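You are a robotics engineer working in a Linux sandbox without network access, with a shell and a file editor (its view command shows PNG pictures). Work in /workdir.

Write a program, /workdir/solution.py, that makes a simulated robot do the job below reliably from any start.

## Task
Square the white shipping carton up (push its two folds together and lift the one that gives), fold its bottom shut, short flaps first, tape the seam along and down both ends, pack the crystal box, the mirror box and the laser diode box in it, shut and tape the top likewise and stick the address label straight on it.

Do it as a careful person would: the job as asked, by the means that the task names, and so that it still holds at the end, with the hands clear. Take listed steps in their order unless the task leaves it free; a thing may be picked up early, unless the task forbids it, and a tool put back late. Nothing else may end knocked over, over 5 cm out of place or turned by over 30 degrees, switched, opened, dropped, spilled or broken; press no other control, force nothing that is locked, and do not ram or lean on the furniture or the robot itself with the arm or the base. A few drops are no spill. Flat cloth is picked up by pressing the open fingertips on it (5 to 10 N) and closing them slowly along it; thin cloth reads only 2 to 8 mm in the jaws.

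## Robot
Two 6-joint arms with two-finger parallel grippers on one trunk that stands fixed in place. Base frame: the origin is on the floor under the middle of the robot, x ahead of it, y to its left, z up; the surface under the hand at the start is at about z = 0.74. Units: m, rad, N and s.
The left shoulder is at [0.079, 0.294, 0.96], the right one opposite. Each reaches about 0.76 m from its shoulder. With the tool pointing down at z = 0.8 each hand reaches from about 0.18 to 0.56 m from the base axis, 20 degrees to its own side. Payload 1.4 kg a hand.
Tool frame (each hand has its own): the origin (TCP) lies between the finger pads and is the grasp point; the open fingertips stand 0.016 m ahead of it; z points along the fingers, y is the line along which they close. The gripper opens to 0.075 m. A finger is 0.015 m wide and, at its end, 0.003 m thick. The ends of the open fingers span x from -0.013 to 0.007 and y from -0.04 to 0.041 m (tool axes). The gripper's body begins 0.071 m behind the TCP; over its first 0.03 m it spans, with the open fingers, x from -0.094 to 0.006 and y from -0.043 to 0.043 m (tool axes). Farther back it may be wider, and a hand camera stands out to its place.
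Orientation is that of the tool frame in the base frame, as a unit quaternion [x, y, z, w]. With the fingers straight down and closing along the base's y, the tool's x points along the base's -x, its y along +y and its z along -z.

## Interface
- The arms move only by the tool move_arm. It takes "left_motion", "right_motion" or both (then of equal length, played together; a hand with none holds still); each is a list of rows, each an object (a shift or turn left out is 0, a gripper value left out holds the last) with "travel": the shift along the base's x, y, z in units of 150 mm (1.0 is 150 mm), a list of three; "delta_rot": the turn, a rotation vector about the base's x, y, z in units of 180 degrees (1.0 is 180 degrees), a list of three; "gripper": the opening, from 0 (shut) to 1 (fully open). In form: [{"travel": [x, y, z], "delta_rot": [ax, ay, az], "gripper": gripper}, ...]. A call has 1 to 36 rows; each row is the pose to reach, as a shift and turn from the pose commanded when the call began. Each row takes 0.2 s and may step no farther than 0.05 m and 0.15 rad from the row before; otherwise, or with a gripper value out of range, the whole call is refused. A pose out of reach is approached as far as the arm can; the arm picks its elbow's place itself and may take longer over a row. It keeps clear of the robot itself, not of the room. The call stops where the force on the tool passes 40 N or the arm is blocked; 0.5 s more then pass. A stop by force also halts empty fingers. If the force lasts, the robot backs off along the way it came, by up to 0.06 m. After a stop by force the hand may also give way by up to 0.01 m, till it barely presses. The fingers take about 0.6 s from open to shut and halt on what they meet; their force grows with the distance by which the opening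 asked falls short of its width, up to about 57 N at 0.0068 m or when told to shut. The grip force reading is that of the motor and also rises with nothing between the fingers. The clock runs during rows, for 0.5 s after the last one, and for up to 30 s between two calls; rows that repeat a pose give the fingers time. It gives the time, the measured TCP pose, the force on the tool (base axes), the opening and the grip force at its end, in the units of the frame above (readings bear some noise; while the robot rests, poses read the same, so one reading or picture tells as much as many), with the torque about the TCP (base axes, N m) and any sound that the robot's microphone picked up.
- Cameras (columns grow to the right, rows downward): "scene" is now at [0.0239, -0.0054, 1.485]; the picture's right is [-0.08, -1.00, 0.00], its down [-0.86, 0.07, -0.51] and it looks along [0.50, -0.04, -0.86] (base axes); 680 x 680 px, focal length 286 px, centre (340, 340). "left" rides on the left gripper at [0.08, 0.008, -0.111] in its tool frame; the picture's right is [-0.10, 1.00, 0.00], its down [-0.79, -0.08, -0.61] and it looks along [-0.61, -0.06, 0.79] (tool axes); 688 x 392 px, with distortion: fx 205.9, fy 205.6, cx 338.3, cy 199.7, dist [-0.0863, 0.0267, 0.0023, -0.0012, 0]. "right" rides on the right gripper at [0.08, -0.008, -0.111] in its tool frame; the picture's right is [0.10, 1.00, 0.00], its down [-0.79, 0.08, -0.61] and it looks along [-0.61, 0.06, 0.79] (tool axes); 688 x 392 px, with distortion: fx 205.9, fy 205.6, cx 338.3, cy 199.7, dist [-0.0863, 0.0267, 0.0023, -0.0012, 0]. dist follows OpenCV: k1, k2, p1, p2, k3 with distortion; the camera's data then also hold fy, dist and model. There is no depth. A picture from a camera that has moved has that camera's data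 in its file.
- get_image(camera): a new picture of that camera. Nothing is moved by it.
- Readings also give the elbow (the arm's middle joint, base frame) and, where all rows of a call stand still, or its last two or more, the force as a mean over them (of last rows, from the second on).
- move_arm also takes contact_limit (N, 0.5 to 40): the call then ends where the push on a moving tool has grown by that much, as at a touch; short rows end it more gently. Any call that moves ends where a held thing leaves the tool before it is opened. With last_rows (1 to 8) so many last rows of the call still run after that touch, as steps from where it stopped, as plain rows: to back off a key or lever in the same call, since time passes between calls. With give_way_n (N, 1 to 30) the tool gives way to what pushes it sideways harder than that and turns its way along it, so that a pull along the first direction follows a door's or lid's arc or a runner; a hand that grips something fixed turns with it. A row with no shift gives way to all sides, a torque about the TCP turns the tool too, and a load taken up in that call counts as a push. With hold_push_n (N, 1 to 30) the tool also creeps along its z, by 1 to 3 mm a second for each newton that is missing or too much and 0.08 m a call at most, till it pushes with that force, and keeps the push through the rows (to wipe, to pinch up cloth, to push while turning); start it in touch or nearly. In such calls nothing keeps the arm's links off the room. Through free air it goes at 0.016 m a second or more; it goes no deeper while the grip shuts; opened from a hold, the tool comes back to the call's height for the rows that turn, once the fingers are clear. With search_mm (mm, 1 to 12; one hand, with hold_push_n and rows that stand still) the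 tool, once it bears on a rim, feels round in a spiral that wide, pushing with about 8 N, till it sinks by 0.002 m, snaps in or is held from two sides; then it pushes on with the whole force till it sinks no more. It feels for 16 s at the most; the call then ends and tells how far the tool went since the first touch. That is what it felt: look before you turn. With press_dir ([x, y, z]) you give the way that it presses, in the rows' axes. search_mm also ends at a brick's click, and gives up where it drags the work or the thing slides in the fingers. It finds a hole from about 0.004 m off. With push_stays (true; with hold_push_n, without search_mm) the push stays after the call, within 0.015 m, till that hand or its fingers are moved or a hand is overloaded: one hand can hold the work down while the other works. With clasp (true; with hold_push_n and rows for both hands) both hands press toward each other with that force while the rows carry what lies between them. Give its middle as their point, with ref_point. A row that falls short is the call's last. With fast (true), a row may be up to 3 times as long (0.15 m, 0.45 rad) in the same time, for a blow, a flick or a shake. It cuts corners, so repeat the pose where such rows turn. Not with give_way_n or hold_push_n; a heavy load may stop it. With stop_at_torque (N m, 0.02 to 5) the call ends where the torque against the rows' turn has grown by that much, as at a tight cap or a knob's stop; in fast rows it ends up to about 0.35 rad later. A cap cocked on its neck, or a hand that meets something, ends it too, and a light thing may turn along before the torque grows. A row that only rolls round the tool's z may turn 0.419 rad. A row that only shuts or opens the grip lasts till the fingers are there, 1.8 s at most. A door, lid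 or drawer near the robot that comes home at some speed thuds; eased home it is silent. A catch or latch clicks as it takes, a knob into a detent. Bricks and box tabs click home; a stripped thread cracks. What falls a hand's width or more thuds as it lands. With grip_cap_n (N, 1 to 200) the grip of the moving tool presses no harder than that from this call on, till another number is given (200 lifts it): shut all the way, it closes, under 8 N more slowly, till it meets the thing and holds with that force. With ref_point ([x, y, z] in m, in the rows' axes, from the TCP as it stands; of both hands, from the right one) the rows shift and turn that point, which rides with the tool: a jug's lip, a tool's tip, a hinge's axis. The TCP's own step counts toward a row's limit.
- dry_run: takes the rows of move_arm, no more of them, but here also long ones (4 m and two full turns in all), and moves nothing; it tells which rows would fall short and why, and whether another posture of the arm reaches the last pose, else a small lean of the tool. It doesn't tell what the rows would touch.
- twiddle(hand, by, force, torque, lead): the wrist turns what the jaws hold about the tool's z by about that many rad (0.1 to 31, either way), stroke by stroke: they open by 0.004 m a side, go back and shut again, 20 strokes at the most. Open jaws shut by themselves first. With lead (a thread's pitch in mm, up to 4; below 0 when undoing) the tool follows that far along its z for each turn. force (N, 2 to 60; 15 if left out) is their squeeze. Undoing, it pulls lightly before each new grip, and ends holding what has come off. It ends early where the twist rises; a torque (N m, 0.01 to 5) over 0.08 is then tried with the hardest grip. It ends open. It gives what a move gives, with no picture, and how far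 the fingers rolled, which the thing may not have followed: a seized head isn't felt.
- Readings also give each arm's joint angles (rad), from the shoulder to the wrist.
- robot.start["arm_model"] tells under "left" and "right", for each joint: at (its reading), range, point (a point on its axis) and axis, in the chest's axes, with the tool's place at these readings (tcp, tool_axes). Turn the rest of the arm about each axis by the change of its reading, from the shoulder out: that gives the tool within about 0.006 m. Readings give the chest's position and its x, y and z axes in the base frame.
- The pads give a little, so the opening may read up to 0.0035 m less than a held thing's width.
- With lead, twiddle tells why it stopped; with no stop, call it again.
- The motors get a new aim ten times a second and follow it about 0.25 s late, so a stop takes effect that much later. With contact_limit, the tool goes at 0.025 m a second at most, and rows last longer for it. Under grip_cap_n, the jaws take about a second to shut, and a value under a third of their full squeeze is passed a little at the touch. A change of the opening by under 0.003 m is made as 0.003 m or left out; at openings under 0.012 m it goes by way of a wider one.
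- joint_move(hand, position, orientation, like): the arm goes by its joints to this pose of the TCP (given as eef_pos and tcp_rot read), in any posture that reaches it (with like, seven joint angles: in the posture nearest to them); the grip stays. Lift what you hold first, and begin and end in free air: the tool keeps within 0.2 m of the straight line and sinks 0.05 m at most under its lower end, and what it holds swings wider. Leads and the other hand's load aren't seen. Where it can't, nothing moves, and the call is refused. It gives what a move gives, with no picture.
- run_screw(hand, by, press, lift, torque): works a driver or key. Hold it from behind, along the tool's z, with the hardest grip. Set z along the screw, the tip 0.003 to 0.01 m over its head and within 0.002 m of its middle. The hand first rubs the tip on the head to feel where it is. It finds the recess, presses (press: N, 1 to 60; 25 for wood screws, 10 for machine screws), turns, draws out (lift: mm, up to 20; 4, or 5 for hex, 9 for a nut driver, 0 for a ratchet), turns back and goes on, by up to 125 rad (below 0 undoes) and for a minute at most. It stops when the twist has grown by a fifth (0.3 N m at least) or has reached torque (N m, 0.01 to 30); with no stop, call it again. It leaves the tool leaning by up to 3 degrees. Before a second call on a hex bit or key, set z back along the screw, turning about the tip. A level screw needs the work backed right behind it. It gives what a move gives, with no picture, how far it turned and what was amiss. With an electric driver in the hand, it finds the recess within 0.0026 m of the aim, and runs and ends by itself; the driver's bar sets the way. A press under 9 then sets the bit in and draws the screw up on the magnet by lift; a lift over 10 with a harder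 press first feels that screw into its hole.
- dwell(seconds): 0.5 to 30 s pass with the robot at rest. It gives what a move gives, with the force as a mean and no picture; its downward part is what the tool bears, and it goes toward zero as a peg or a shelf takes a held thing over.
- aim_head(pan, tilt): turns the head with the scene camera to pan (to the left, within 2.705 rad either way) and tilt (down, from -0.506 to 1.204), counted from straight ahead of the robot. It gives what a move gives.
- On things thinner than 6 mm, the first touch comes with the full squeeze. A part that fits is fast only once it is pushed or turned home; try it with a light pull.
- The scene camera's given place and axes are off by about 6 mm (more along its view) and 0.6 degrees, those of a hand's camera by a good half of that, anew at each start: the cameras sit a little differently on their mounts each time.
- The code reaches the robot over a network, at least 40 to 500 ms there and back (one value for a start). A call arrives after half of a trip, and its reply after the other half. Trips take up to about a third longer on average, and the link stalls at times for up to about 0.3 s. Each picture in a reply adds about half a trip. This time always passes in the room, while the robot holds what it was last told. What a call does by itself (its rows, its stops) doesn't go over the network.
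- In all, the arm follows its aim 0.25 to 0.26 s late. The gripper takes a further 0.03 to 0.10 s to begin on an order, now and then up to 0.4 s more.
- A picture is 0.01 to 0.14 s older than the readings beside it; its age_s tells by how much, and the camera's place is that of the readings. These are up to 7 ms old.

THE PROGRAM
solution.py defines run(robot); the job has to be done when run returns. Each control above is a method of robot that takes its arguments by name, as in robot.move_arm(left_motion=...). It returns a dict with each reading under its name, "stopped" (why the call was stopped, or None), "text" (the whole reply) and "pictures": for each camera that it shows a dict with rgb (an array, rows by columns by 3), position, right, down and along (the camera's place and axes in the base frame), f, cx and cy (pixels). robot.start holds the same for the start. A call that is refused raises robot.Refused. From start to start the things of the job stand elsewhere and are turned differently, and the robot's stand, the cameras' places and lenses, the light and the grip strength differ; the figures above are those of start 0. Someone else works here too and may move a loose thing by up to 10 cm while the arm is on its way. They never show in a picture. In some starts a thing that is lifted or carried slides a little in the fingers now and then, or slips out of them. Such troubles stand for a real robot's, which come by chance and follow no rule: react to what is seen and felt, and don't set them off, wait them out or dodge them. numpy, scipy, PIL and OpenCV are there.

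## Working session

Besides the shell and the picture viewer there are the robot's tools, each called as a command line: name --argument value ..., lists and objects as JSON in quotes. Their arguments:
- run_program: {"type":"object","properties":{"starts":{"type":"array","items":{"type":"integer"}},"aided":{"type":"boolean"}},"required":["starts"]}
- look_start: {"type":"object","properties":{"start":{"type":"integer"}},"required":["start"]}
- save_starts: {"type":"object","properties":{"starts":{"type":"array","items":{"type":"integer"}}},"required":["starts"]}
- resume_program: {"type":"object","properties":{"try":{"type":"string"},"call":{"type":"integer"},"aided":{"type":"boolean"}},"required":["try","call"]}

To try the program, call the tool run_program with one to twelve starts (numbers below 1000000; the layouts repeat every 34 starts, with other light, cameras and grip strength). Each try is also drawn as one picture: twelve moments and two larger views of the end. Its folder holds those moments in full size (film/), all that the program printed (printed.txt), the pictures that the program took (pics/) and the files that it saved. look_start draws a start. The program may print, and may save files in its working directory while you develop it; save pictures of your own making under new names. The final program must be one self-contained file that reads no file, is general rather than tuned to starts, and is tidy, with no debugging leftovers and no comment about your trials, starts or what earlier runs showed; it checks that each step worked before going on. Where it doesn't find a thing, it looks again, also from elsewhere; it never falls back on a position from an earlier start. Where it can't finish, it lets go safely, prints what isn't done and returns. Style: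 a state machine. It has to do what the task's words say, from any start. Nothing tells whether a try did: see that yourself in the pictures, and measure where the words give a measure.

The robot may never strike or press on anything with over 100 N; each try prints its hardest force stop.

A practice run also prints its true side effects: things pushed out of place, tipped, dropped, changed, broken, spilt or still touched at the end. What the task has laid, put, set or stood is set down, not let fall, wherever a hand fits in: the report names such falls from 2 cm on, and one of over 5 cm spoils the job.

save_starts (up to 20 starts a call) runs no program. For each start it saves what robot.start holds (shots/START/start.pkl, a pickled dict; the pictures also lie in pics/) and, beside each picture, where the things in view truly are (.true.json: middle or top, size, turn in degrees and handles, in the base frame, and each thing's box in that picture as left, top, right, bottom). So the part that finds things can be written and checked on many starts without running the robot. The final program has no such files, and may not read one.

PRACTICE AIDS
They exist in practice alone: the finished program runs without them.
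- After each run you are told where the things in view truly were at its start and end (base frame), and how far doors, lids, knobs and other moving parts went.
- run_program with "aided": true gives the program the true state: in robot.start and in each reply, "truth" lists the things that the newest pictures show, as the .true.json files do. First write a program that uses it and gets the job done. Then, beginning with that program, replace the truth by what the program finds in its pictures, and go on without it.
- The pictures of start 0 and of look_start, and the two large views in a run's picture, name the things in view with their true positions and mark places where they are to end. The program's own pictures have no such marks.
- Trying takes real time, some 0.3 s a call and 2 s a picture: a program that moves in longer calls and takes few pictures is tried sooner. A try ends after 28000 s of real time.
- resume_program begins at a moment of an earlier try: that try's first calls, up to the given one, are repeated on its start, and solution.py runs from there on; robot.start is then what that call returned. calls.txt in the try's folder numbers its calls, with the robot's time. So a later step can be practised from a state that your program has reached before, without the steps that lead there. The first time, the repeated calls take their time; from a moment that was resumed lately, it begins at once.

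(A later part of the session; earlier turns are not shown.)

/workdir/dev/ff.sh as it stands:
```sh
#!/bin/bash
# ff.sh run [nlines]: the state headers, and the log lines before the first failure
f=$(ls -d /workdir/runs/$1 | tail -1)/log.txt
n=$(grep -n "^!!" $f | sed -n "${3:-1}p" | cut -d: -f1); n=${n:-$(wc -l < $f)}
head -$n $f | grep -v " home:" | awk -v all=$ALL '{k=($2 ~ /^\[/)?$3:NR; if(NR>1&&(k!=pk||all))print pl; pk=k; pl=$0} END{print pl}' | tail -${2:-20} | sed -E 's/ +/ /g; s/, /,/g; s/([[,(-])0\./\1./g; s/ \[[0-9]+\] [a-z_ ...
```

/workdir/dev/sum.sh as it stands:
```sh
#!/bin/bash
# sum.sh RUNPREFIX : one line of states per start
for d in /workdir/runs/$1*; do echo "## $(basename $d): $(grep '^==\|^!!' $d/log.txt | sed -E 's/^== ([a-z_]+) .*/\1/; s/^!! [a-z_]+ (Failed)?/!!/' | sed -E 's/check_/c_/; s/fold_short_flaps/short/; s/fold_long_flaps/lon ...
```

```bash
cd /workdir; cat src/30_view.py src/40_things.py
```

```text
# ---------------------------------------------------------------- seeing

def ramp(value, low, high):
    return np.clip((value - low) / (high - low), 0, 1)


def sample(image, uv):
    flat = np.asarray(uv, np.float32).reshape(-1, np.shape(uv)[-2], 2)
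    out = cv2.remap(image, flat[..., 0], flat[..., 1], cv2.INTER_LINEAR, borderMode=cv2.BORDER_CONSTANT)
    return out.reshape(np.shape(uv)[:-1] + image.shape[2:])


def block(x, y, z):
    """The corners of a box with the given ranges; a single number is a half width."""
    x, y = ((-v, v) if np.isscalar(v) else v for v in (x, y))
    return np.array([[a, b, c] for a in x for b in y for c in z], float)


def spread(x, y, z):
    """Points spread evenly through a block."""
    corners = block(x, y, np.ravel(z))
    return corners.min(0) + np.ptp(corners, axis=0) * np.array(list(np.ndindex(6, 6, 6))) / 5


def disc(x, y, radius, heights):
    return np.array([[x + radius * cos(a), y + radius * sin(a), z] for a in range(0, 360, 20) for z in heights])


class Part:
    """A convex part of a thing, told by the colours inside and outside its outline.

    Where the outline runs inside the hull of `hidden`, something may cover it, and it isn't used.
    """

    def __init__(self, corners, inside, outside, hidden=None):
        self.corners, self.inside, self.outside, self.hidden = corners, inside, outside, hidden


def camera_pose(shot, mount):
    """The place and axes of a camera that is shifted and turned by mount from where it is said to be."""
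    R = Rotation.from_matrix(np.column_stack([shot[k] for k in ('right', 'down', 'along')])).as_matrix()
    return np.array(shot['position']) + R @ mount[:3], R @ turn(mount[3:])


class View:
    """A picture with its camera."""

    def __init__(self, shot, p, R):
        self.shot, self.rgb, self.p, self.R = shot, np.asarray(shot['rgb'], np.float32), p, R
        self.focal = np.array([shot['f'], shot.get('fy', shot['f'])], float)
        self.centre = np.array([shot['cx'], shot['cy']], float) - .5
        self.dist = np.array(shot.get('dist', np.zeros(5)), float)
        self.colours = {}

    def as_from(self, p, R):
        """Moves points so that they show in this view as they would from another place and axes."""
        return lambda points: self.p + (points - p) @ R @ self.R.T

    def px(self, points):
        c = (np.asarray(points) - self.p) @ self.R
        xy = c[..., :2] / np.maximum(c[..., 2:], 1e-3)
        if self.dist.any():
            k1, k2, p1, p2, k3 = self.dist
            x, y = xy[..., 0], xy[..., 1]
            r2 = x * x + y * y
            k = 1 + r2 * (k1 + r2 * (k2 + r2 * k3))
            xy = np.stack([x * k + 2 * p1 * x * y + p2 * (r2 + 2 * x * x), y * k + p1 * (r2 + 2 * y * y) + 2 * p2 * x * y], -1)
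        return xy * self.focal + self.centre

    def ground(self, uv, z):
        """The points at height z that are seen at these pixels."""
        K = np.array([[self.focal[0], 0, self.centre[0]], [0, self.focal[1], self.centre[1]], [0, 0, 1]])
        xy = cv2.undistortPoints(np.asarray(uv, float).reshape(-1, 1, 2), K, self.dist).reshape(-1, 2)
        rays = np.column_stack([xy, np.ones(len(xy))]) @ self.R.T
        return self.p + rays * ((z - self.p[2]) / rays[:, 2:])

    def sort_colours(self, white, wood):
        """Makes a map from 0 to 1 for each colour that matters, given how the card and the table look."""
        r, g, b = np.moveaxis((self.rgb + 4) / (white + 4), 2, 0)
        wr, wg, wb = (wood + 4) / (white + 4)
        pale = np.log(b / r / (wb / wr)) / np.log(wr / wb)
        tint = np.log(g / r) - (1 - np.clip(pale, -1, 1)) * np.log(wg / wr)
        neutral = ramp(pale, .35, .65) * ramp(pale, 1.6, 1.35) * ramp(abs(tint), .25, .15)
        self.colours = {
            'white': neutral * ramp(g, .42, .54),
            'dark': ramp(pale, .4, .65) * ramp(np.maximum(np.maximum(r, g), b), .5, .38) * ramp(abs(tint), .35, .2),
            'wood': ramp(pale, .6, .35) * ramp(abs(tint), .3, .2) * ramp(r / wr, .3, .45),
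            'bare': ramp(abs(pale), .3, .2) * ramp(abs(tint), .12, .07) * ramp(r / wr, .55, .68),
            'tape': ramp(pale, .2, -.15) * ramp(g / r, .35, .45) * ramp(r, .25, .35),
            'red': ramp(g / r, .56, .42) * ramp(b / g, .5, .7) * ramp(r, .15, .25),
            'green': ramp(g / np.maximum(r, b), 1.15, 1.4),
            'blue': ramp(b / np.maximum(r, g), 1.2, 1.5) * ramp(b, .2, .3),
            'any': np.ones_like(r)}
        self.colours = {k: v.astype(np.float32) for k, v in self.colours.items()}
        return self

    def map(self, colour):
        return 1 - self.colours[colour[4:]] if colour.startswith('not ') else self.colours[colour]

    def share(self, colour, points):
        """How much of the points, given in the base frame, shows this colour."""
        return float(sample(self.map(colour), self.px(points)).mean())

    def outline(self, part, place, spacing=4.):
        """Points on the part's outline, in its own frame, and the outward directions in the picture."""
        if ((place(part.corners) - self.p) @ self.R[:, 2]).min() < .01:
            return np.zeros((0, 3)), np.zeros((0, 2))
        uv = self.px(place(part.corners))
        hull = cv2.convexHull(uv.astype(np.float32), returnPoints=False)[:, 0]
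        ends = np.roll(hull, -1)
        along = np.concatenate([[0], np.cumsum(np.linalg.norm(uv[ends] - uv[hull], axis=1))])
        stations = np.linspace(0, along[-1], int(np.clip(along[-1] / spacing, 24, 140)), endpoint=False) + .3
        edge = np.searchsorted(along, stations) - 1
        t = ((stations - along[edge]) / np.diff(along)[edge])[:, None]
        a, b = part.corners[hull[edge]], part.corners[ends[edge]]
        points = a + t * (b - a)
        here = self.px(place(points))
        normals = (self.px(place(points + .01 * (b - a))) - here)[:, ::-1] * [1, -1]
        normals /= np.linalg.norm(normals, axis=1)[:, None]
        normals *= np.sign(((here - uv.mean(0)) * normals).sum(1))[:, None]
        free = ((here > 0) & (here < self.rgb.shape[1::-1])).all(1)
        if part.hidden is not None:
            cover = cv2.convexHull(self.px(place(part.hidden)).astype(np.float32))
            free &= [cv2.pointPolygonTest(cover, tuple(map(float, q)), False) < 0 for q in here + 1.5 * normals]
        return points[free], normals[free]

    def edges(self, part, uv, normals, reach):
        """For each outline point, the part's edge within reach along the normal, and whether there is one."""
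        steps = np.arange(-reach - 2.5, reach + 2.51, .5)
        lines = uv[:, None] + steps[None, :, None] * normals[:, None]
        across = normals[:, None, ::-1] * [1, -1]
        rgb = sum(sample(self.rgb, lines + k * across) for k in (-1, 0, 1)) / 3
        strength = np.linalg.norm(rgb[:, 7:-3] - rgb[:, 3:-7], axis=2)
        if self.colours:
            inside, outside = sample(self.map(part.inside), lines), sample(self.map(part.outside), lines)
            fitting = np.maximum(inside[:, :-10], inside[:, 2:-8]) * np.maximum(outside[:, 10:], outside[:, 8:-2])
        else:
            fitting = np.ones_like(strength)
        steps, best = steps[5:-5], (strength * fitting).argmax(1)
        peak = np.take_along_axis(strength, best[:, None], 1)
        weight = np.maximum(strength - .6 * peak, 0) * (abs(steps - steps[best][:, None]) < 1.6)
        offset = (weight * steps).sum(1) / (weight.sum(1) + 1e-9)
        found = (peak[:, 0] > 12) & (fitting[np.arange(len(best)), best] > .4) & (abs(offset) < reach - .4)
        return uv + offset[:, None] * normals, found

    def locate(self, parts, near, radius, turns, step=.008, gap=3.):
        """Finds a thing that stands within radius of a place, turned by one of the angles from it.

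        Gives its frame and the share of its outline that was found.
        """
        grid = np.arange(-radius, radius + 1e-9, step)
        shifts = np.array([[x, y, 0] for x in grid for y in grid if np.hypot(x, y) <= radius + step])
        soft = {k: cv2.blur(self.map(k), (3, 3)) for part in parts for k in (part.inside, part.outside)}
        candidates = []
        for angle in turns:
            frame, score = Frame(*near.p[:2], near.yaw + angle), np.zeros(len(shifts))
            for part in parts:
                points, normals = self.outline(part, frame, 9.)
                if len(points):
                    uv = self.px(frame(points) + shifts[:, None])
                    score += (sample(soft[part.inside], uv - gap * normals) * sample(soft[part.outside], uv + gap * normals)).sum(1)
            candidates.append((score.max(), frame.pose + shifts[score.argmax()]))
        candidates.sort(key=lambda c: -c[0])
        pose, share = max((fit([(self, parts, lambda v: Frame(*v))], guess, [.03, .03, 15]) for _, guess in candidates[:3]),
                          key=lambda fitted: fitted[1])
        return Frame(*pose), share

    def patches(self, colour, z, least_area):
        """The middles, at height z, of the patches of a colour that lie within the arms' range, largest first."""
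        count, _, stats, middles = cv2.connectedComponentsWithStats((self.colours[colour] > .5).astype(np.uint8))
        found = []
        for size, middle in zip(stats[1:, cv2.CC_STAT_AREA], middles[1:]):
            point = self.ground(middle, z)[0]
            area = size * ((point - self.p) @ self.R[:, 2]) ** 2 / self.focal.prod()
            if area > least_area and min(np.linalg.norm((point - shoulder(h))[:2]) for h in HANDS) < .75:
                found.append((area, point))
        return sorted(found, key=lambda patch: -patch[0])



def fit(cases, guess, spread, reaches=(6, 4, 2.5)):
    """Refines the numbers for which, in each case (view, parts, place), place(numbers) lays the parts on their edges.

    Gives the numbers and the share of the outlines that was found.
    """
    values, spread, share = np.array(guess, float), np.array(spread, float), 0.
    for reach in reaches:
        seen, total = [], 0
        for view, parts, place in cases:
            marked, placed = [np.zeros((0, 7))], place(values)
            for part in parts:
                points, normals = view.outline(part, placed)
                if len(points):
                    marks, found = view.edges(part, view.px(placed(points)), normals, reach)
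                    marked.append(np.column_stack([points, normals, marks])[found])
                total += len(points)
            seen.append(np.concatenate(marked))
        if sum(map(len, seen)) < 6:
            return values, 0.

        def misses(v):
            return np.concatenate([((view.px(place(v)(s[:, :3])) - s[:, 5:]) * s[:, 3:5]).sum(1)
                                   for (view, _, place), s in zip(cases, seen)])

        def costs(v):
            miss = misses(v) * 6 / reach
            return np.append(np.sign(miss) * np.sqrt(np.log1p(miss ** 2)), (v - guess) / spread)

        values = least_squares(costs, values, x_scale=spread, max_nfev=20).x
        share = np.sum(abs(misses(values)) < 1.2) / total
    return values, share

# ---------------------------------------------------------------- the things

PLATFORM = block((-.0705, .1555), .4047, (.893,))
LONG, WIDE, WALL, FLAP = .1115, .078, .051, .075
BOXES = {'mirror box': ('red', (.05, .05, .035)), 'laser diode box': ('blue', (.065, .045, .03)),
         'crystal box': ('green', (.085, .04, .035))}
FLAT_HALF, FLAT_SHIFT = np.array([.1268, .1833]), .0745
FLAT = [Part(block(*FLAT_HALF, (.0075,)) - block(0, FLAT_HALF[1], (0,))[:, 1:2] * .016 * Z, 'white', 'wood')]
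FINGERS = [np.array([[.005, -.001, .016], [.005, .0025, .016], [-.035, 0, -.02], [.006, .0095, -.02]]) * [1, side, 1]
           + side * OPEN / 2 * Y for side in (1, -1)]
HAND_SHAPE = np.array([[x, side * y, z] for side in (1, -1) for x, y, z in (
    (.007, .041, .016), (-.013, .041, .016), (.006, .05, -.02), (-.045, .04, -.02), (.006, .064, -.055),
    (-.07, .042, -.045), (-.094, .043, -.071), (-.094, 0, -.071), (.095, .02, -.1))])
GUN_SHAPE = block((-.06, .25), (-.045, .085), (0, .058))
FEEDER_SHAPE = block((-.06, .085), .06, (0, .076))
GUN = [Part(block((-.058, .07), (-.008, .012), (.013, .041)), 'red', 'not red'),
       Part(disc(.13, .029, .039, (.05,)), 'red', 'not red')]
LABEL_HALF, LABEL_HEIGHT = np.array([.057, .038]), .075
FEEDER = [Part(block((-.06, .055), LABEL_HALF[1], (LABEL_HEIGHT,)), 'white', 'not white'),
          Part(block((-.025, .083), .059, (0, .071)), 'dark', 'wood', block(*LABEL_HALF + .007, (LABEL_HEIGHT,)))]


def box_parts(name):
    colour, (length, width, height) = BOXES[name]
    return [Part(block(length / 2, width / 2, (0, height)), colour, 'not ' + colour)]


def lying_parts(bottom_shut):
    """The carton on a long wall; once its bottom is shut, that end is toward +x."""
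    return [Part(block((-WALL - FLAP, WALL + (.003 if bottom_shut else FLAP)), LONG, (.002, 2 * WIDE - .002)), 'white', 'wood')]


def standing_parts(rim, flaps):
    """The carton with its upper hinges at height rim; its upper flaps are 'up', 'long ones up', 'loose' or 'shut'."""
    body, whole = block(WIDE, LONG, (0, rim)), block(WIDE, LONG, (0, rim + FLAP))
    long_flaps = [block((side * WIDE, side * (WIDE - .003)), LONG, (rim, rim + FLAP)) for side in (1, -1)]
    shapes = {'up': [whole], 'long ones up': [body, *long_flaps]}.get(flaps, [body])
    return [Part(shape, 'white', 'wood', whole if flaps == 'loose' else None) for shape in shapes]


def carry(p, R, old, new):
    """Where a pose gets to that rides with a tool from its old pose to a new one."""
    return new[0] + new[1] @ old[1].T @ (p - old[0]), new[1] @ old[1].T @ R


class Eyes:
    """Takes pictures. The scene camera is trued on the robot's own platform, and the hands on what that camera sees."""

    def __init__(self, robot, arms):
        self.robot, self.arms, self.white, self.wood = robot, arms, None, None
        self.mount = {camera: np.zeros(6) for camera in ('scene', *HANDS)}

    def look(self, camera='scene'):
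        shot = self.robot.get_image(camera=camera)['pictures'][camera]
        p, R = camera_pose(shot, self.mount[camera])
        if camera in HANDS:
            p, R = carry(p, R, self.arms.reading(camera), self.arms.pose(camera))
        view = View(shot, p, R)
        return view if self.white is None else view.sort_colours(self.white, self.wood)

    def true_hand(self, hand, lookouts, landmarks):
        """Finds the arm's error and its camera's mount from how the landmarks and the fingers look from several poses."""
        cases = []
        for way in lookouts:
            self.arms.move(by_joints=True, hold=1, **{hand: [(*way, OPEN)]})
            view, (p, R) = self.look(hand), self.arms.reading(hand)

            def room(v, view=view, said=(p, R), q=joints(hand, p, R)):
                place, axes = tool_pose(hand, q + v[:6])
                return view.as_from(*carry(*camera_pose(view.shot, v[9:]), said, (place + v[6:9], axes)))

            cases += [(view, landmarks, room), (view, [Part(p + finger @ R.T, 'dark', 'not dark') for finger in FINGERS],
                                                lambda v, view=view: view.as_from(*camera_pose(view.shot, v[9:])))]
        values, share = fit(cases, np.zeros(15), np.repeat([.015, .07, .015, .004, .005], 3), (30, 18, 12, 8, 5, 3, 2.5))
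        if share < .22:
            raise Failed(f"the {hand} hand's pictures don't agree with the scene camera's")
        self.arms.error[hand], self.mount[hand] = values[:9], values[9:]
        self.arms.slacken(hand)

    def true_scene(self):
        """Finds the scene camera's mount and learns the colours of the card and the table; gives the picture it took."""
        self.white = None
        view = self.look()
        mount, share = fit([(view, [Part(PLATFORM, 'any', 'any')], lambda v: view.as_from(*camera_pose(view.shot, v)))],
                           np.zeros(6), [.006, .006, .012, .01, .01, .01], (12, 6, 3, 2.5))
        if share > .45:
            self.mount['scene'], view = mount, View(view.shot, *camera_pose(view.shot, mount))
        spots = np.array([[x, y, TABLE] for x in np.arange(.3, .58, .01) for y in np.arange(-.45, .3, .01)])
        rgb = sample(view.rgb, view.px(spots))
        r, g, b = rgb.T + 1
        wood = rgb[(b < .6 * r) & (g > .55 * r) & (g < .88 * r)]
        white = rgb[(b > .66 * r) & (b < 1.1 * r) & (g > np.median(wood[:, 1]))] if len(wood) else []
        if min(len(wood), len(white)) < 20:
            raise Failed('the table with the carton is not in view')
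        self.white, self.wood = np.median(white, axis=0), np.median(wood, axis=0)
        return view.sort_colours(self.white, self.wood)


def find_flat(view):
    """The flat carton's middle, its x across the flaps and its y toward the upper layer's short panel."""
    found = [view.locate(FLAT, Frame(*point[:2], 0), .06, range(0, 180, 6), .012, 4.)
             for _, point in view.patches('white', TABLE, .02)[:4]]
    if not found or max(share for _, share in found) < .6:
        found.append(view.locate(FLAT, Frame(.42, -.15, 0), .25, range(0, 180, 6), .012, 4.))
    frame, share = max(found, key=lambda f: f[1])
    if share < .35:
        return None
    slit = []
    for side in (1, -1):
        strip = [[x, side * y, .01] for y in np.arange(.018, .052, .002) for x in np.r_[-.115:-.06:.006, .06:.115:.006]]
        grey = sample(view.rgb, view.px(frame(strip)))[:, 1].reshape(17, -1).mean(1)
        slit.append(np.median(grey) - grey.min())
    guess = [*frame.p[:2], wrap(frame.yaw + (0 if slit[0] > slit[1] else 180))]
    return Frame(*fit([(view, FLAT, lambda v: Frame(*v))], guess, [.03, .03, 15], (3, 2.5))[0])


def find_tube(view, near, bottom_shut):
    """The carton lying on a long wall: the middle of that wall, and the angle to which the end walls are raised."""
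    def place(v):
        return lambda points: Frame(*v[:3])(points + points[:, 2:] * [0, -cos(v[3]), sin(v[3]) - 1])

    parts = lying_parts(bottom_shut)
    start, _ = view.locate(parts, near, .13, range(-36, 37, 6), .01, 4.)
    values, share = max((fit([(view, parts, place)], [*start.pose + [0, .1 * cos(a), 0], a], [.03, .03, 15, 20], (9, 6, 4, 2.5))
                         for a in ((90,) if bottom_shut else (70, 88))), key=lambda fitted: fitted[1])
    top = sample(view.rgb, view.px(place(values)(spread((-.1, .035), .085, 2 * WIDE))))[:, 1]
    even = np.percentile(top, 10) > .82 * np.percentile(top, 90)
    return (Frame(*values[:3]), values[3]) if share > .3 and even and not is_flat(view, near) else None


def is_flat(view, near):
    return view.locate(FLAT, near, .2, range(-36, 37, 6), .012, 4.)[1] > .55


def find_carton(view, near, rim, flaps, loose):
    """The middle of the standing carton, and the angle between its walls, which may vary as long as it is loose."""
    def place(v):
        return lambda points: Frame(*v[:3])(points + points[:, :1] * [sin(v[3]) - 1, -cos(v[3]), 0] * loose)

    parts = standing_parts(rim, flaps)
    start, _ = view.locate(parts, near, .12, range(-30, 31, 6), .008, 3.)
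    values, share = max((fit([(view, parts, place)], [*start.pose, a], [.03, .03, 15, 20], (8, 6, 4, 2.5))
                         for a in ((75, 90) if loose else (90,))), key=lambda fitted: fitted[1])
    return (Frame(*values[:3]), values[3]) if share > .3 else None


def find_box(view, name, gun):
    colour, (length, width, height) = BOXES[name]
    found = [view.locate(box_parts(name), Frame(*point[:2], 0), .03, range(0, 180, 10), .004, 1.5)
             for area, point in view.patches(colour, TABLE + .7 * height, 2e-4)
             if area < 2 * length * width and np.linalg.norm(gun.local(point) * [.45, 1, 0] - [.025, .01, 0]) > .06][:5]
    frame, share = max(found, key=lambda f: f[1], default=(None, 0))
    return frame if share > .5 else None


def shows_inside(view, carton, name):
    """Whether a box's colour shows through the opening of the upright carton."""
    return view.share(BOXES[name][0], carton(spread(WIDE - .005, LONG - .005, (.01, .04)))) > .005


def find_gun(view):
    """The middle of the tape gun's handle, with x toward its head."""
    found = [view.locate(GUN, Frame(*point[:2], 0), .05, range(0, 360, 8), .007, 2.)
             for _, point in view.patches('red', TABLE + .04, .0012)[:3]]
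    frame, share = max(found, key=lambda f: f[1], default=(None, 0))
    return frame if share > .45 else None


def find_label(view):
    """The label on its feeder, with x from its free end into the feeder."""
    found = [view.locate(FEEDER, Frame(*point[:2], 0), .03, range(0, 360, 8), .005, 2.)
             for area, point in view.patches('white', TABLE + LABEL_HEIGHT, .002) if area < .015][:5]
    frame, share = max(found, key=lambda f: f[1], default=(None, 0))
    return frame if share > .45 else None



def refine(view, parts, frame, least=.35):
    """The frame of a thing that is expected at about this one, or None if it isn't there."""
    pose, share = fit([(view, parts, lambda v: Frame(*v))], frame.pose, [.015, .015, 8], (14, 8, 4, 2.5))
    return Frame(*pose) if share > least and Frame(*pose).off(frame) < .025 else None


def refit_held(views, parts, tool, held):
    """The place and axes, in the tool's frame, of a thing that may have slid between the pads; None if it isn't there."""
    def pose(v):
        return turn(v[3:]) @ held[0] + v[:3], turn(v[3:]) @ held[1]

    def place(v):
        p, R = pose(v)
        return lambda points: tool[0] + (p + points @ R.T) @ tool[1].T

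    values, share = max((fit([(view, parts, place) for view in views], [0, 0, 0, 0, pivot, 0], [.01, .002, .008, .02, .15, .02], (16, 10, 6, 4, 2.5))
                         for pivot in (-.15, 0, .15)), key=lambda fitted: fitted[1])
    return pose(values) if share > .25 else None


def free_table(view, movable):
    """Gives a function that tells how far points are from the table's edges and from whatever stands on it.

    What lies within the movable sets of corners counts as bare table.
    """
    shades = np.log(cv2.GaussianBlur(view.rgb, (0, 0), 1.2) + 8)
    even = np.linalg.norm(cv2.morphologyEx(shades, cv2.MORPH_GRADIENT, np.ones((3, 3))), axis=2) < .15
    _, labels = cv2.connectedComponents((even & (view.colours['bare'] > .4)).astype(np.uint8), connectivity=4)
    grid = np.stack(np.meshgrid(np.arange(-.4, 1., .005), np.arange(-1., .8, .005), [TABLE], indexing='ij'), -1)[:, :, 0]
    pixels = np.clip(view.px(grid).round().astype(int), 0, np.array(labels.shape[::-1]) - 1)
    near = labels[pixels[130:220, 100:260, 1], pixels[130:220, 100:260, 0]]
    bare = (labels == np.bincount(near[near > 0]).argmax()).astype(np.uint8)
    table = cv2.fillConvexPoly(np.zeros_like(bare), cv2.convexHull(cv2.findNonZero(bare)), 1)
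    for corners in movable:
        hull = cv2.convexHull(view.px(corners).astype(np.int32))
        cv2.polylines(cv2.fillConvexPoly(bare, hull, 1), [hull], True, 1, 18)
    bare = cv2.morphologyEx(bare, cv2.MORPH_CLOSE, np.ones((5, 5))) & table
    distance = .005 * cv2.distanceTransform(bare[pixels[..., 1], pixels[..., 0]], cv2.DIST_L2, 5)
    return lambda points: sample(distance, ((np.reshape(points, (-1, 3)) - grid[0, 0]) / .005)[:, 1::-1])


def clearance(path, solids):
    """How far the open hand stays from solids, each a frame and its corners, at the waypoints of a path."""
    points = np.concatenate([p + HAND_SHAPE @ R.T for p, R, *_ in path])
    return min((np.maximum(corners.min(0) - frame.local(points), frame.local(points) - corners.max(0)).max(1).min()
                for frame, corners in solids), default=1.)
```

```bash
cd /workdir; cat dev/harness.py | head -120; ls runs | tail -8; dev/sum.sh 091
```

```text
# ======== development harness (not in the final program)
import pickle as _pk, base64 as _b64, traceback as _tb, sys as _sys
_LOG = open('log.txt', 'w'); _MEM = []; _T = {}; _J = [None]; _N = [0]
def log(*a): print(*a, file=_LOG, flush=True)
def _trs():
    T = {k.replace('white shipping ', ''): v for k, v in _T.items()}; o = ''
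    if 'carton' in T: t = T['carton']; o += f"C{t['centre']} y{t['yaw']:.0f} t{t['tilt']}"
    A = {k.split()[1][:2] + k.split()[2][0]: t['now'] for k, t in T.items() if 'now' in t}
    if 'carton right wall' in T and 'carton' in T and abs(T['carton right wall']['centre'][2] - t['centre'][2]) > .001: o += f" rz{T['carton right wall']['centre'][2]}"
    if 'baw' in A: o += f" w{180 - A['baw']:.0f}"
    if 'address label' in T and 'label' in _who(): t = T['address label']; return f"L{t['centre']} y{t['yaw']} t{t.get('tilt')} " + o[:22]
    for k in sorted(A, key=lambda k: k[::-1]):
        if k[2] != 'w' and abs(A[k]) > 2.5: o += f' {k}={A[k]:.0f}'
    return o
def _trc():
    t = _T.get('white shipping carton')
    if not t: return ''
    c = np.array(t['centre']); yaw = t['yaw'] + 90
    if t['tilt'] > 45: c = c + rot(Z, yaw) @ [.0765, 0, 0]
    return f"T({c[0]:.3f},{c[1]:.3f},{yaw:.1f})"
def _ff(f): return 'None' if f is None else f'({f.p[0]:.3f},{f.p[1]:.3f},{f.yaw:.1f})'
class _Rob:
    def __init__(s, r): s.r = r; s.start = r.start; s.Refused = r.Refused; s.t = r.start['time_s']
    def __getattr__(s, k):
        f = getattr(s.r, k)
        def g(**kw):
            o = f(**kw); _N[0] += 1; s.t = o.get('time_s', s.t)
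            if o.get('truth'): _T.update({t['name']: t for t in o['truth']})
            if k == 'get_image' and KEEP: _PICS.append(dict(t=s.t, cam=kw['camera'], pic=o['pictures'][kw['camera']], truth=dict(_T), who=_who(), read={k: v for k, v in _J[0].arms.last.items() if k.startswith(('left_', 'right_'))}))
            return o
        return g
_PICS = []
def _who():
    f = _sys._getframe(2); L = []
    while f:
        if isinstance(f.f_locals.get('self'), Handling) and f.f_code.co_name not in ('run', 'w'): L.append(f'{f.f_code.co_name}:{f.f_lineno}')
        f = f.f_back
    return '<'.join(L[:2])
_mv = Arms.move
def _move(s, *a, **k):
    try: _mv(s, *a, **k)
    finally:
        o = f'  {_N[0]} [{s.robot.t:.0f}] {_who()}'
        for h in HANDS:
            if h in k:
                p, R = s.pose(h); g = s.goal[h]
                o += f" {h[0]} e{np.round((p - g[0]) * 1e3).astype(int).tolist()} a{np.degrees(np.linalg.norm(rotvec(R @ g[1].T))):.0f} F{np.round(s.push(h)).astype(int).tolist()} g{s.gap(h) * 1e3:.0f} m{np.degrees(s.margin(h, [g])):.0f}"
        if s.carrying:
            for n, t in _T.items():
                for h in HANDS:
                    if _J[0].way_back[h] and ('gun' in n) == (h == 'right') and 'carton' not in n and 'label' not in n:
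                        p, R = s.pose(h); c = R.T @ (np.array(t['centre']) - p)
                        if np.linalg.norm(c) < (.15 if h == 'right' else .04): o += f" H{np.round(c * 1e3).astype(int).tolist()} gf{s.last[h + '_grip_force']:.0f}"
        log(o.replace(', ', ','), s.heard, s.last['stopped'] or '', '|', _trs())
Arms.move = _move
def _spy(name):
    f = globals()[name]
    def w(*a, **k):
        o = f(*a, **k); log('  ?', name, *[x for x in a if isinstance(x, (str, int, float))], _ff(o) if o is None or isinstance(o, Frame) else (_ff(o[0]), np.round(o[1], 1).tolist()), _trc()); return o
    globals()[name] = w
for _n in [n for n in list(globals()) if n.startswith('find_') or n == 'refine']: _spy(_n)
def _wrap_state(name):
    f = getattr(Job, name)
    def w(self):
        _MEM.append(dict(call=_N[0], state=name, job={k: (('F', *v.pose) if isinstance(v, Frame) else {n: ('F', *b.pose) for n, b in v.items()} if k == 'boxes' else v) for k, v in vars(self).items() if k not in ('robot', 'arms', 'eyes', 'survey')},
                         arms={k: v for k, v in vars(self.arms).items() if k not in ('robot', 'last')}, eyes={k: v for k, v in vars(self.eyes).items() if k not in ('robot', 'arms')}))
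        _MEM[-1] = _pk.loads(_pk.dumps(_MEM[-1])); _pk.dump(_MEM, open('memo.pkl', 'wb'))
        log(f'== {name} {self.end} call {_N[0]} t {self.robot.t:.0f} |', _trs())
        if STOP and name == STOP[0] and self.end == STOP[1] and self.strips >= STOP[2] and len(_MEM) > 1: return None
        try: return f(self)
        except Exception as e: log('!!', name, repr(e)); raise
    w.__name__ = name; setattr(Job, name, w)
for _n in STATES: _wrap_state(_n)
def run(robot):
    j = _J[0] = Job(_Rob(robot))
    if RESUME:
        m = _pk.loads(_b64.b64decode(RESUME)); _N[0] = m['call']; un = lambda v: Frame(*v[1:]) if isinstance(v, tuple) and isinstance(v[0], str) else {n: un(b) for n, b in v.items()} if isinstance(v, dict) else v
        vars(j).update({k: un(v) for k, v in m['job'].items()}); vars(j.arms).update(m['arms']); vars(j.eyes).update(m['eyes']); j.survey = getattr(j, m['state'])
    try: j.run()
    except Exception: log(_tb.format_exc()); print(_tb.format_exc()[-600:])
    log('END', _trs(), {h: np.round(np.r_[np.degrees(e[:6]), e[6:] * 1e3], 1).tolist() for h, e in j.arms.error.items()})
    if KEEP: _pk.dump(_PICS, open('pics.pkl', 'wb'))
089_start20
090_start20
091_start0
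091_start1
091_start11
091_start4
091_start7
091_start9
## 091_start0:  survey make_roomx2 turn_gun slide_flatx2 square_up c_square stand_up c_standing short !!('a short flap does not go down') short !!('the carton does not come to its stand') short !!('the carton is not to be seen') short !!('the carton is not to be seen')

## 091_start1:  survey make_room !!('the arm was stopped (stopped in row 3 (left hand): the held thing make_roomx2 turn_gun slide_flatx4 square_up c_square stand_up c_standing short !!('a short flap does not go down') short !!('the carton does not come to its stand') short !!('the carton does not come to its stand') short !!('the carton is not to be seen')

## 091_start11:  survey make_roomx2 turn_gun slide_flatx5 square_up c_square stand_up c_standing short !!('the carton does not come to its stand') short !!('the carton does not come to its stand') short !!('the carton does not come to its stand') short !!('the carton does not come to its stand')

## 091_start4:  survey make_room !!('the mirror box is no longer where it was') make_room !!('the mirror box is no longer where it was') make_room !!('the mirror box is no longer where it was') make_room !!('the mirror box is no longer where it was')

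## 091_start7:  START c_square stand_up c_standing short !!('the carton is not to be seen') short !!('the carton is not to be seen') short !!('the carton is not to be seen') short !!('the carton is not to be seen')

## 091_start9:  START c_square stand_up c_standing short !!('the carton does not come to its stand') short !!('the arm was stopped (right hand out of reach, approached as far as short !!('the arm was stopped (right hand out of reach, approached as far as short !!('the arm was stopped (right hand out of reach, approached as far as
```

```bash
cd /workdir; cat dev/lg.sh; dev/lg.sh '091_start7' stand_up 30; dev/lg.sh '091_start7' fold_short_flaps 30
```

```text
#!/bin/bash
# lg.sh run from-state [nlines] [nth]   (consecutive lines of one caller are cut to the last; ALL=1 keeps them)
f=$(ls -d /workdir/runs/$1 | tail -1)/log.txt
n=$(grep -n "^== $2" $f | sed -n "${4:-1}p" | cut -d: -f1)
tail -n +${n:-1} $f | grep -v " home:" | awk -v all=$ALL '{k=($2 ~ /^\[/)?$3:NR; if(NR>1&&(k!=pk||all))print pl; pk=k; pl=$0} END{print pl}' | head -${3:-40} | sed -E 's/ +/ /g; s/, /,/g; s/([[,(-])0\./\1./g; s/ \[[0-9]+\] [a-z_]+:/ :/; s/<[a-z_]+:[0-9]+//; s/ a[0-4] / /g; s/ m[2-9][0-9]//g; s/ t0 / /' | cut -c1-170
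== stand_up bottom call 81 t 161 | C[.415,-.073,.742] y-86 rz0.819 w92
 ? find_tube False ('(.416,-.077,4.0)',94.3) T(.415,-.073,4.0)
 83 :1166 r e[1,0,0] F[-2,0,1] g60 | C[.415,-.073,.742] y-86 rz0.819 w92
 84 :1167 r e[-1,0,1] F[2,1,-1] g60 m15 | C[.415,-.073,.742] y-86 rz0.819 w92
 85 :1168 r e[4,4,11] F[0,0,-1] g3 m19 | C[.418,-.07,.746] y-87 t5 rz0.823 w92 bab=-21 frt=5
 86 :1169 r e[2,4,1] F[0,0,0] g2 | C[.296,-.054,.855] y-91 t64 rz0.89 w80 bab=-9 frt=3
 87 :1170 r e[-1,5,5] F[1,0,-1] g2 | C[.328,-.057,.864] y-90 t79 rz0.878 w82 bab=4 frt=3
 88 :1171 r e[6,4,13] F[0,0,-3] g2 | C[.347,-.057,.866] y-91 t88 rz0.869 w82 bab=13 frt=3
 89 :1172 r e[4,4,11] F[0,0,-3] g40 | C[.334,-.056,.866] y-91 t90 w82
 90 :1173 r e[1,0,-4] F[-1,0,1] g40 | C[.334,-.056,.866] y-91 t90 w82
== check_standing bottom call 91 t 189 | C[.334,-.056,.866] y-91 t90 w82
 ? find_tube False None T(.410,-.057,-1.0)
== fold_short_flaps bottom call 92 t 189 | C[.334,-.056,.866] y-91 t90 w82
 ? find_carton 0.175 up True ('(.411,-.069,-.6)',80.9) T(.410,-.057,-1.0)
 94 :1091 l e[0,2,2] F[0,-1,-1] g50 r e[1,-3,2] F[0,1,-1] g50 | C[.334,-.056,.866] y-91 t90 w82
 95 :1092 l e[1,0,4] F[1,-1,-2] g50 r e[3,0,3] F[0,0,-1] g50 | C[.335,-.061,.866] y-91 t90 w83
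 96 :1093 l e[-3,-25,18] a8 F[0,-1,-1] g50 r e[-5,23,11] a7 F[0,0,0] g50 | C[.336,-.092,.866] y-50 t90 w54
 97 :1094 l e[-1,1,-4] F[0,0,1] g50 r e[-1,1,-1] F[0,0,0] g50 m14 | C[.337,-.105,.866] y-54 t90 w67
 ? find_carton 0.175 up True ('(.411,-.086,35.7)',66.3) T(.399,-.060,36.0)
 100 :1091 l e[1,1,2] F[1,-1,-2] g50 r e[-2,1,3] a18 F[0,0,0] g50 m-27 | C[.337,-.105,.866] y-54 t90 w67
 101 :1092 l e[0,0,5] F[3,-2,-4] g50 r e[1,-1,6] a15 F[0,1,-2] g49 m-20 | C[.343,-.115,.866] y-55 t90 w77 leb=3 rib=8
 102 :1093 l e[-3,-28,20] a8 F[0,0,0] g50 r e[-4,25,11] a7 F[0,-1,1] g50 | C[.295,-.108,.866] y-38 t90 w58
 103 :1094 l e[-1,1,-5] F[0,1,1] g50 r e[-1,2,-3] F[0,-1,2] g50 m14 | C[.302,-.119,.866] y-40 t90 w67
 ? find_carton 0.175 up True None T(.351,-.060,50.0)
 106 :802 r e[0,1,0] F[0,0,0] g50 m14 | C[.302,-.119,.866] y-40 t90 w67
 ? find_carton 0.175 up True None T(.351,-.060,50.0)
 ? find_carton 0.175 up True None T(.351,-.060,50.0)
 110 :802 r e[1,1,1] F[0,0,-1] g50 m14 | C[.302,-.119,.866] y-40 t90 w67
 ? find_carton 0.175 up True None T(.351,-.060,50.0)
 ? find_carton 0.175 up True None T(.351,-.060,50.0)
== fold_short_flaps bottom call 92 t 189 | C[.334,-.056,.866] y-91 t90 w82
 ? find_carton 0.175 up True ('(.411,-.069,-.6)',80.9) T(.410,-.057,-1.0)
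 94 :1091 l e[0,2,2] F[0,-1,-1] g50 r e[1,-3,2] F[0,1,-1] g50 | C[.334,-.056,.866] y-91 t90 w82
 95 :1092 l e[1,0,4] F[1,-1,-2] g50 r e[3,0,3] F[0,0,-1] g50 | C[.335,-.061,.866] y-91 t90 w83
 96 :1093 l e[-3,-25,18] a8 F[0,-1,-1] g50 r e[-5,23,11] a7 F[0,0,0] g50 | C[.336,-.092,.866] y-50 t90 w54
 97 :1094 l e[-1,1,-4] F[0,0,1] g50 r e[-1,1,-1] F[0,0,0] g50 m14 | C[.337,-.105,.866] y-54 t90 w67
 ? find_carton 0.175 up True ('(.411,-.086,35.7)',66.3) T(.399,-.060,36.0)
 100 :1091 l e[1,1,2] F[1,-1,-2] g50 r e[-2,1,3] a18 F[0,0,0] g50 m-27 | C[.337,-.105,.866] y-54 t90 w67
 101 :1092 l e[0,0,5] F[3,-2,-4] g50 r e[1,-1,6] a15 F[0,1,-2] g49 m-20 | C[.343,-.115,.866] y-55 t90 w77 leb=3 rib=8
 102 :1093 l e[-3,-28,20] a8 F[0,0,0] g50 r e[-4,25,11] a7 F[0,-1,1] g50 | C[.295,-.108,.866] y-38 t90 w58
 103 :1094 l e[-1,1,-5] F[0,1,1] g50 r e[-1,2,-3] F[0,-1,2] g50 m14 | C[.302,-.119,.866] y-40 t90 w67
 ? find_carton 0.175 up True None T(.351,-.060,50.0)
 106 :802 r e[0,1,0] F[0,0,0] g50 m14 | C[.302,-.119,.866] y-40 t90 w67
 ? find_carton 0.175 up True None T(.351,-.060,50.0)
 ? find_carton 0.175 up True None T(.351,-.060,50.0)
 110 :802 r e[1,1,1] F[0,0,-1] g50 m14 | C[.302,-.119,.866] y-40 t90 w67
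 ? find_carton 0.175 up True None T(.351,-.060,50.0)
 ? find_carton 0.175 up True None T(.351,-.060,50.0)
!! fold_short_flaps Failed('the carton is not to be seen')
 114 :844 r e[0,0,0] F[0,0,0] g50 m13 | C[.302,-.119,.866] y-40 t90 w67
 115 :846 r e[0,0,0] F[0,0,0] g62 m13 | C[.302,-.119,.866] y-40 t90 w67
 116 :848 r e[-2,3,-4] a14 F[0,0,1] g62 m-13 | C[.302,-.119,.866] y-40 t90 w67
 118 :844 l e[0,0,-1] F[0,0,1] g50 m12 | C[.302,-.119,.866] y-40 t90 w67
 119 :846 l e[0,0,0] F[0,0,0] g63 m12 | C[.302,-.119,.866] y-40 t90 w67
 120 :848 l e[-4,0,-5] a18 F[0,0,1] g63 m-13 | C[.302,-.119,.866] y-40 t90 w67
== fold_short_flaps bottom call 121 t 254 | C[.302,-.119,.866] y-40 t90 w67
 ? find_carton 0.175 up True None T(.351,-.060,50.0)
 123 :802 r e[-2,-1,0] F[0,0,0] g62 m14 | C[.302,-.119,.866] y-40 t90 w67
 ? find_carton 0.175 up True None T(.351,-.060,50.0)
 ? find_carton 0.175 up True None T(.351,-.060,50.0)
```

```bash
cd /workdir; for s in 0 1 9 11; do echo "#### $s"; dev/lg.sh "091_start$s" stand_up 14 | tail -n +2 | grep -v ":116[67]\|:117[023]"; done; dev/ff.sh 091_start0 16;  dev/ff.sh 091_start1 14 2
```

```text
#### 0
 ? find_tube False ('(.428,-.083,-.2)',93.6) T(.427,-.080,.0)
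 99 :1168 r e[3,2,10] F[2,1,-2] g3 | C[.431,-.077,.746] y-91 t5 rz0.823 w91 bab=-20
 100 :1169 r e[5,3,3] F[0,0,0] g3 | C[.303,-.074,.854] y-91 t64 rz0.888 w89 bab=-8
 102 :1171 r e[8,3,14] F[0,0,-3] g3 | C[.353,-.076,.866] y-91 t89 rz0.868 w89 bab=14
== check_standing bottom call 105 t 185 | C[.328,-.076,.866] y-90 t90 w89
 ? find_tube False None T(.405,-.076,.0)
== fold_short_flaps bottom call 106 t 185 | C[.328,-.076,.866] y-90 t90 w89
 ? find_carton 0.175 up True ('(.407,-.077,.0)',88.6) T(.405,-.076,.0)
#### 1
 ? find_tube False ('(.424,-.088,2.4)',92.6) T(.422,-.088,2.0)
 147 :1168 r e[4,3,12] F[2,1,-3] g3 m18 | C[.424,-.083,.747] y-91 t6 w89 bab=-20
 148 :1169 r e[-1,3,0] F[0,0,0] g3 | C[.29,-.079,.859] y-91 t66 w86 bab=-8
 150 :1171 r e[1,4,9] F[1,0,-2] g3 | C[.341,-.083,.868] y-91 t89 w91 bab=12
== check_standing bottom call 153 t 283 | C[.33,-.084,.866] y-88 t90 w90
 ? find_tube False None T(.406,-.081,2.0)
== fold_short_flaps bottom call 154 t 283 | C[.33,-.084,.866] y-88 t90 w90
 ? find_carton 0.175 up True ('(.409,-.081,2.2)',89.7) T(.406,-.081,2.0)
#### 9
 ? find_tube False ('(.412,-.068,.9)',94.7) T(.322,.006,6.0)
 85 :1168 r e[3,4,10] F[0,0,-2] g3 | C[.322,.006,.742] y-84 rz0.822 w90 bab=-22 frt=4
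 86 :1169 r e[2,2,-1] F[0,0,0] g3 | C[.322,.006,.742] y-84 rz0.891 w78 bab=-10
 88 :1171 r e[4,5,10] F[0,0,-2] g3 | C[.322,.006,.742] y-84 rz0.869 w82 bab=11
== check_standing bottom call 91 t 169 | C[.322,.006,.742] y-84 rz0.866 w82
 ? find_tube False None T(.413,-.061,-2.0)
== fold_short_flaps bottom call 92 t 169 | C[.337,-.058,.866] y-92 t90 w82
 ? find_carton 0.175 up True ('(.413,-.069,-1.1)',81.9) T(.413,-.061,-2.0)
#### 11
 ? find_tube False ('(.424,-.079,6.0)',93.0) T(.423,-.078,6.0)
 141 :1168 r e[4,2,12] F[2,1,-3] g3 m18 | C[.423,-.071,.747] y-87 t5 w88 bab=-21 frt=5
 142 :1169 r e[0,3,0] F[0,0,0] g3 | C[.291,-.058,.859] y-91 t66 w79 bab=-8
 144 :1171 r e[2,5,10] F[1,0,-2] g3 | C[.341,-.063,.868] y-91 t89 w84 bab=12
== check_standing bottom call 147 t 248 | C[.33,-.064,.866] y-89 t90 w84
 ? find_tube False None T(.406,-.063,1.0)
== fold_short_flaps bottom call 148 t 248 | C[.33,-.064,.866] y-89 t90 w84
 ? find_carton 0.175 up True ('(.405,-.071,2.5)',81.8) T(.406,-.063,1.0)
 101 :1170 r e[1,2,7] F[1,0,-2] g3 | C[.335,-.075,.864] y-91 t80 rz0.878 w90 bab=5
 102 :1171 r e[8,3,14] F[0,0,-3] g3 | C[.353,-.076,.866] y-91 t89 rz0.868 w89 bab=14
 103 :1172 r e[4,1,7] F[0,0,-2] g40 | C[.328,-.076,.866] y-90 t90 w89
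 104 :1173 r e[0,-2,-4] F[0,0,1] g40 | C[.328,-.076,.866] y-90 t90 w89
== check_standing bottom call 105 t 185 | C[.328,-.076,.866] y-90 t90 w89
 ? find_tube False None T(.405,-.076,.0)
== fold_short_flaps bottom call 106 t 185 | C[.328,-.076,.866] y-90 t90 w89
 ? find_carton 0.175 up True ('(.407,-.077,.0)',88.6) T(.405,-.076,.0)
 108 :1233 l e[0,2,-1] F[0,0,0] g0 r e[-2,-2,-2] F[0,0,1] g0 m10 | C[.328,-.076,.866] y-90 t90 w89
 109 :1234 l e[1,0,0] F[0,0,0] g0 r e[-1,-1,-3] F[0,0,1] g0 | C[.329,-.076,.866] y-90 t90 w89
 119 :1235 l e[-1,-4,3] F[1,0,-2] g0 r e[0,2,-1] F[0,-1,1] g0 | C[.328,-.041,.881] y-90 t90 rz0.899 w89 leb=57
 120 :1238 l e[1,-2,-3] F[0,0,1] g0 r e[-1,1,-2] F[0,-1,1] g0 m10 | C[.332,.016,.866] y-91 t90 w89 leb=26
 121 :1233 l e[2,-7,10] F[0,0,-2] g0 r e[-1,0,-2] F[0,0,1] g0 m17 | C[.332,.029,.875] y-91 t90 rz0.885 w89 leb=46
 122 :1234 l e[3,-5,11] F[0,-1,-3] g0 r e[-2,0,-2] F[0,0,1] g0 m17 | C[.334,.039,.866] y-92 t90 w88 leb=53
 132 :1235 l e[1,1,-1] F[0,0,-3] g0 r e[0,0,-2] F[0,0,0] g0 | C[.331,.051,.871] y-94 t90 rz0.875 w88 leb=64
!! fold_short_flaps Failed('a short flap does not go down')
 151 :1172 r e[0,3,5] F[0,0,-1] g40 | C[.33,-.084,.866] y-88 t90 w90
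 152 :1173 r e[0,0,-3] F[0,0,1] g40 | C[.33,-.084,.866] y-88 t90 w90
== check_standing bottom call 153 t 283 | C[.33,-.084,.866] y-88 t90 w90
 ? find_tube False None T(.406,-.081,2.0)
== fold_short_flaps bottom call 154 t 283 | C[.33,-.084,.866] y-88 t90 w90
 ? find_carton 0.175 up True ('(.409,-.081,2.2)',89.7) T(.406,-.081,2.0)
 156 :1233 l e[-1,2,0] F[0,0,0] g0 m19 r e[-1,-1,1] F[0,0,-1] g0 m8 | C[.33,-.084,.866] y-88 t90 w90
 157 :1234 l e[2,2,1] F[0,0,0] g0 m16 r e[1,-3,-1] F[0,1,0] g0 | C[.33,-.084,.866] y-88 t90 w90
 167 :1235 l e[0,-3,0] F[0,0,-3] g0 r e[-1,6,2] F[0,0,0] g0 | C[.328,-.041,.866] y-89 t90 w88 leb=72
 168 :1238 l e[-1,-2,-3] F[0,0,1] g0 r e[-3,2,2] F[0,0,-1] g0 m8 | C[.322,.021,.866] y-93 t90 w88 leb=30
 169 :1233 l e[0,-7,8] F[0,0,-2] g0 r e[-1,-1,-1] F[0,0,0] g0 m18 | C[.313,.053,.866] y-104 t90 w87 leb=45
 170 :1234 l e[0,-5,10] F[1,0,-3] g0 r e[-3,-2,1] F[0,0,-1] g0 m19 | C[.318,.056,.866] y-105 t90 w88 leb=64
 180 :1235 l e[0,1,0] F[0,0,-2] g0 r e[0,-1,-1] F[0,0,-1] g0 | C[.319,.066,.866] y-106 t90 w88 leb=70
!! fold_short_flaps Failed('a short flap does not go down')
```

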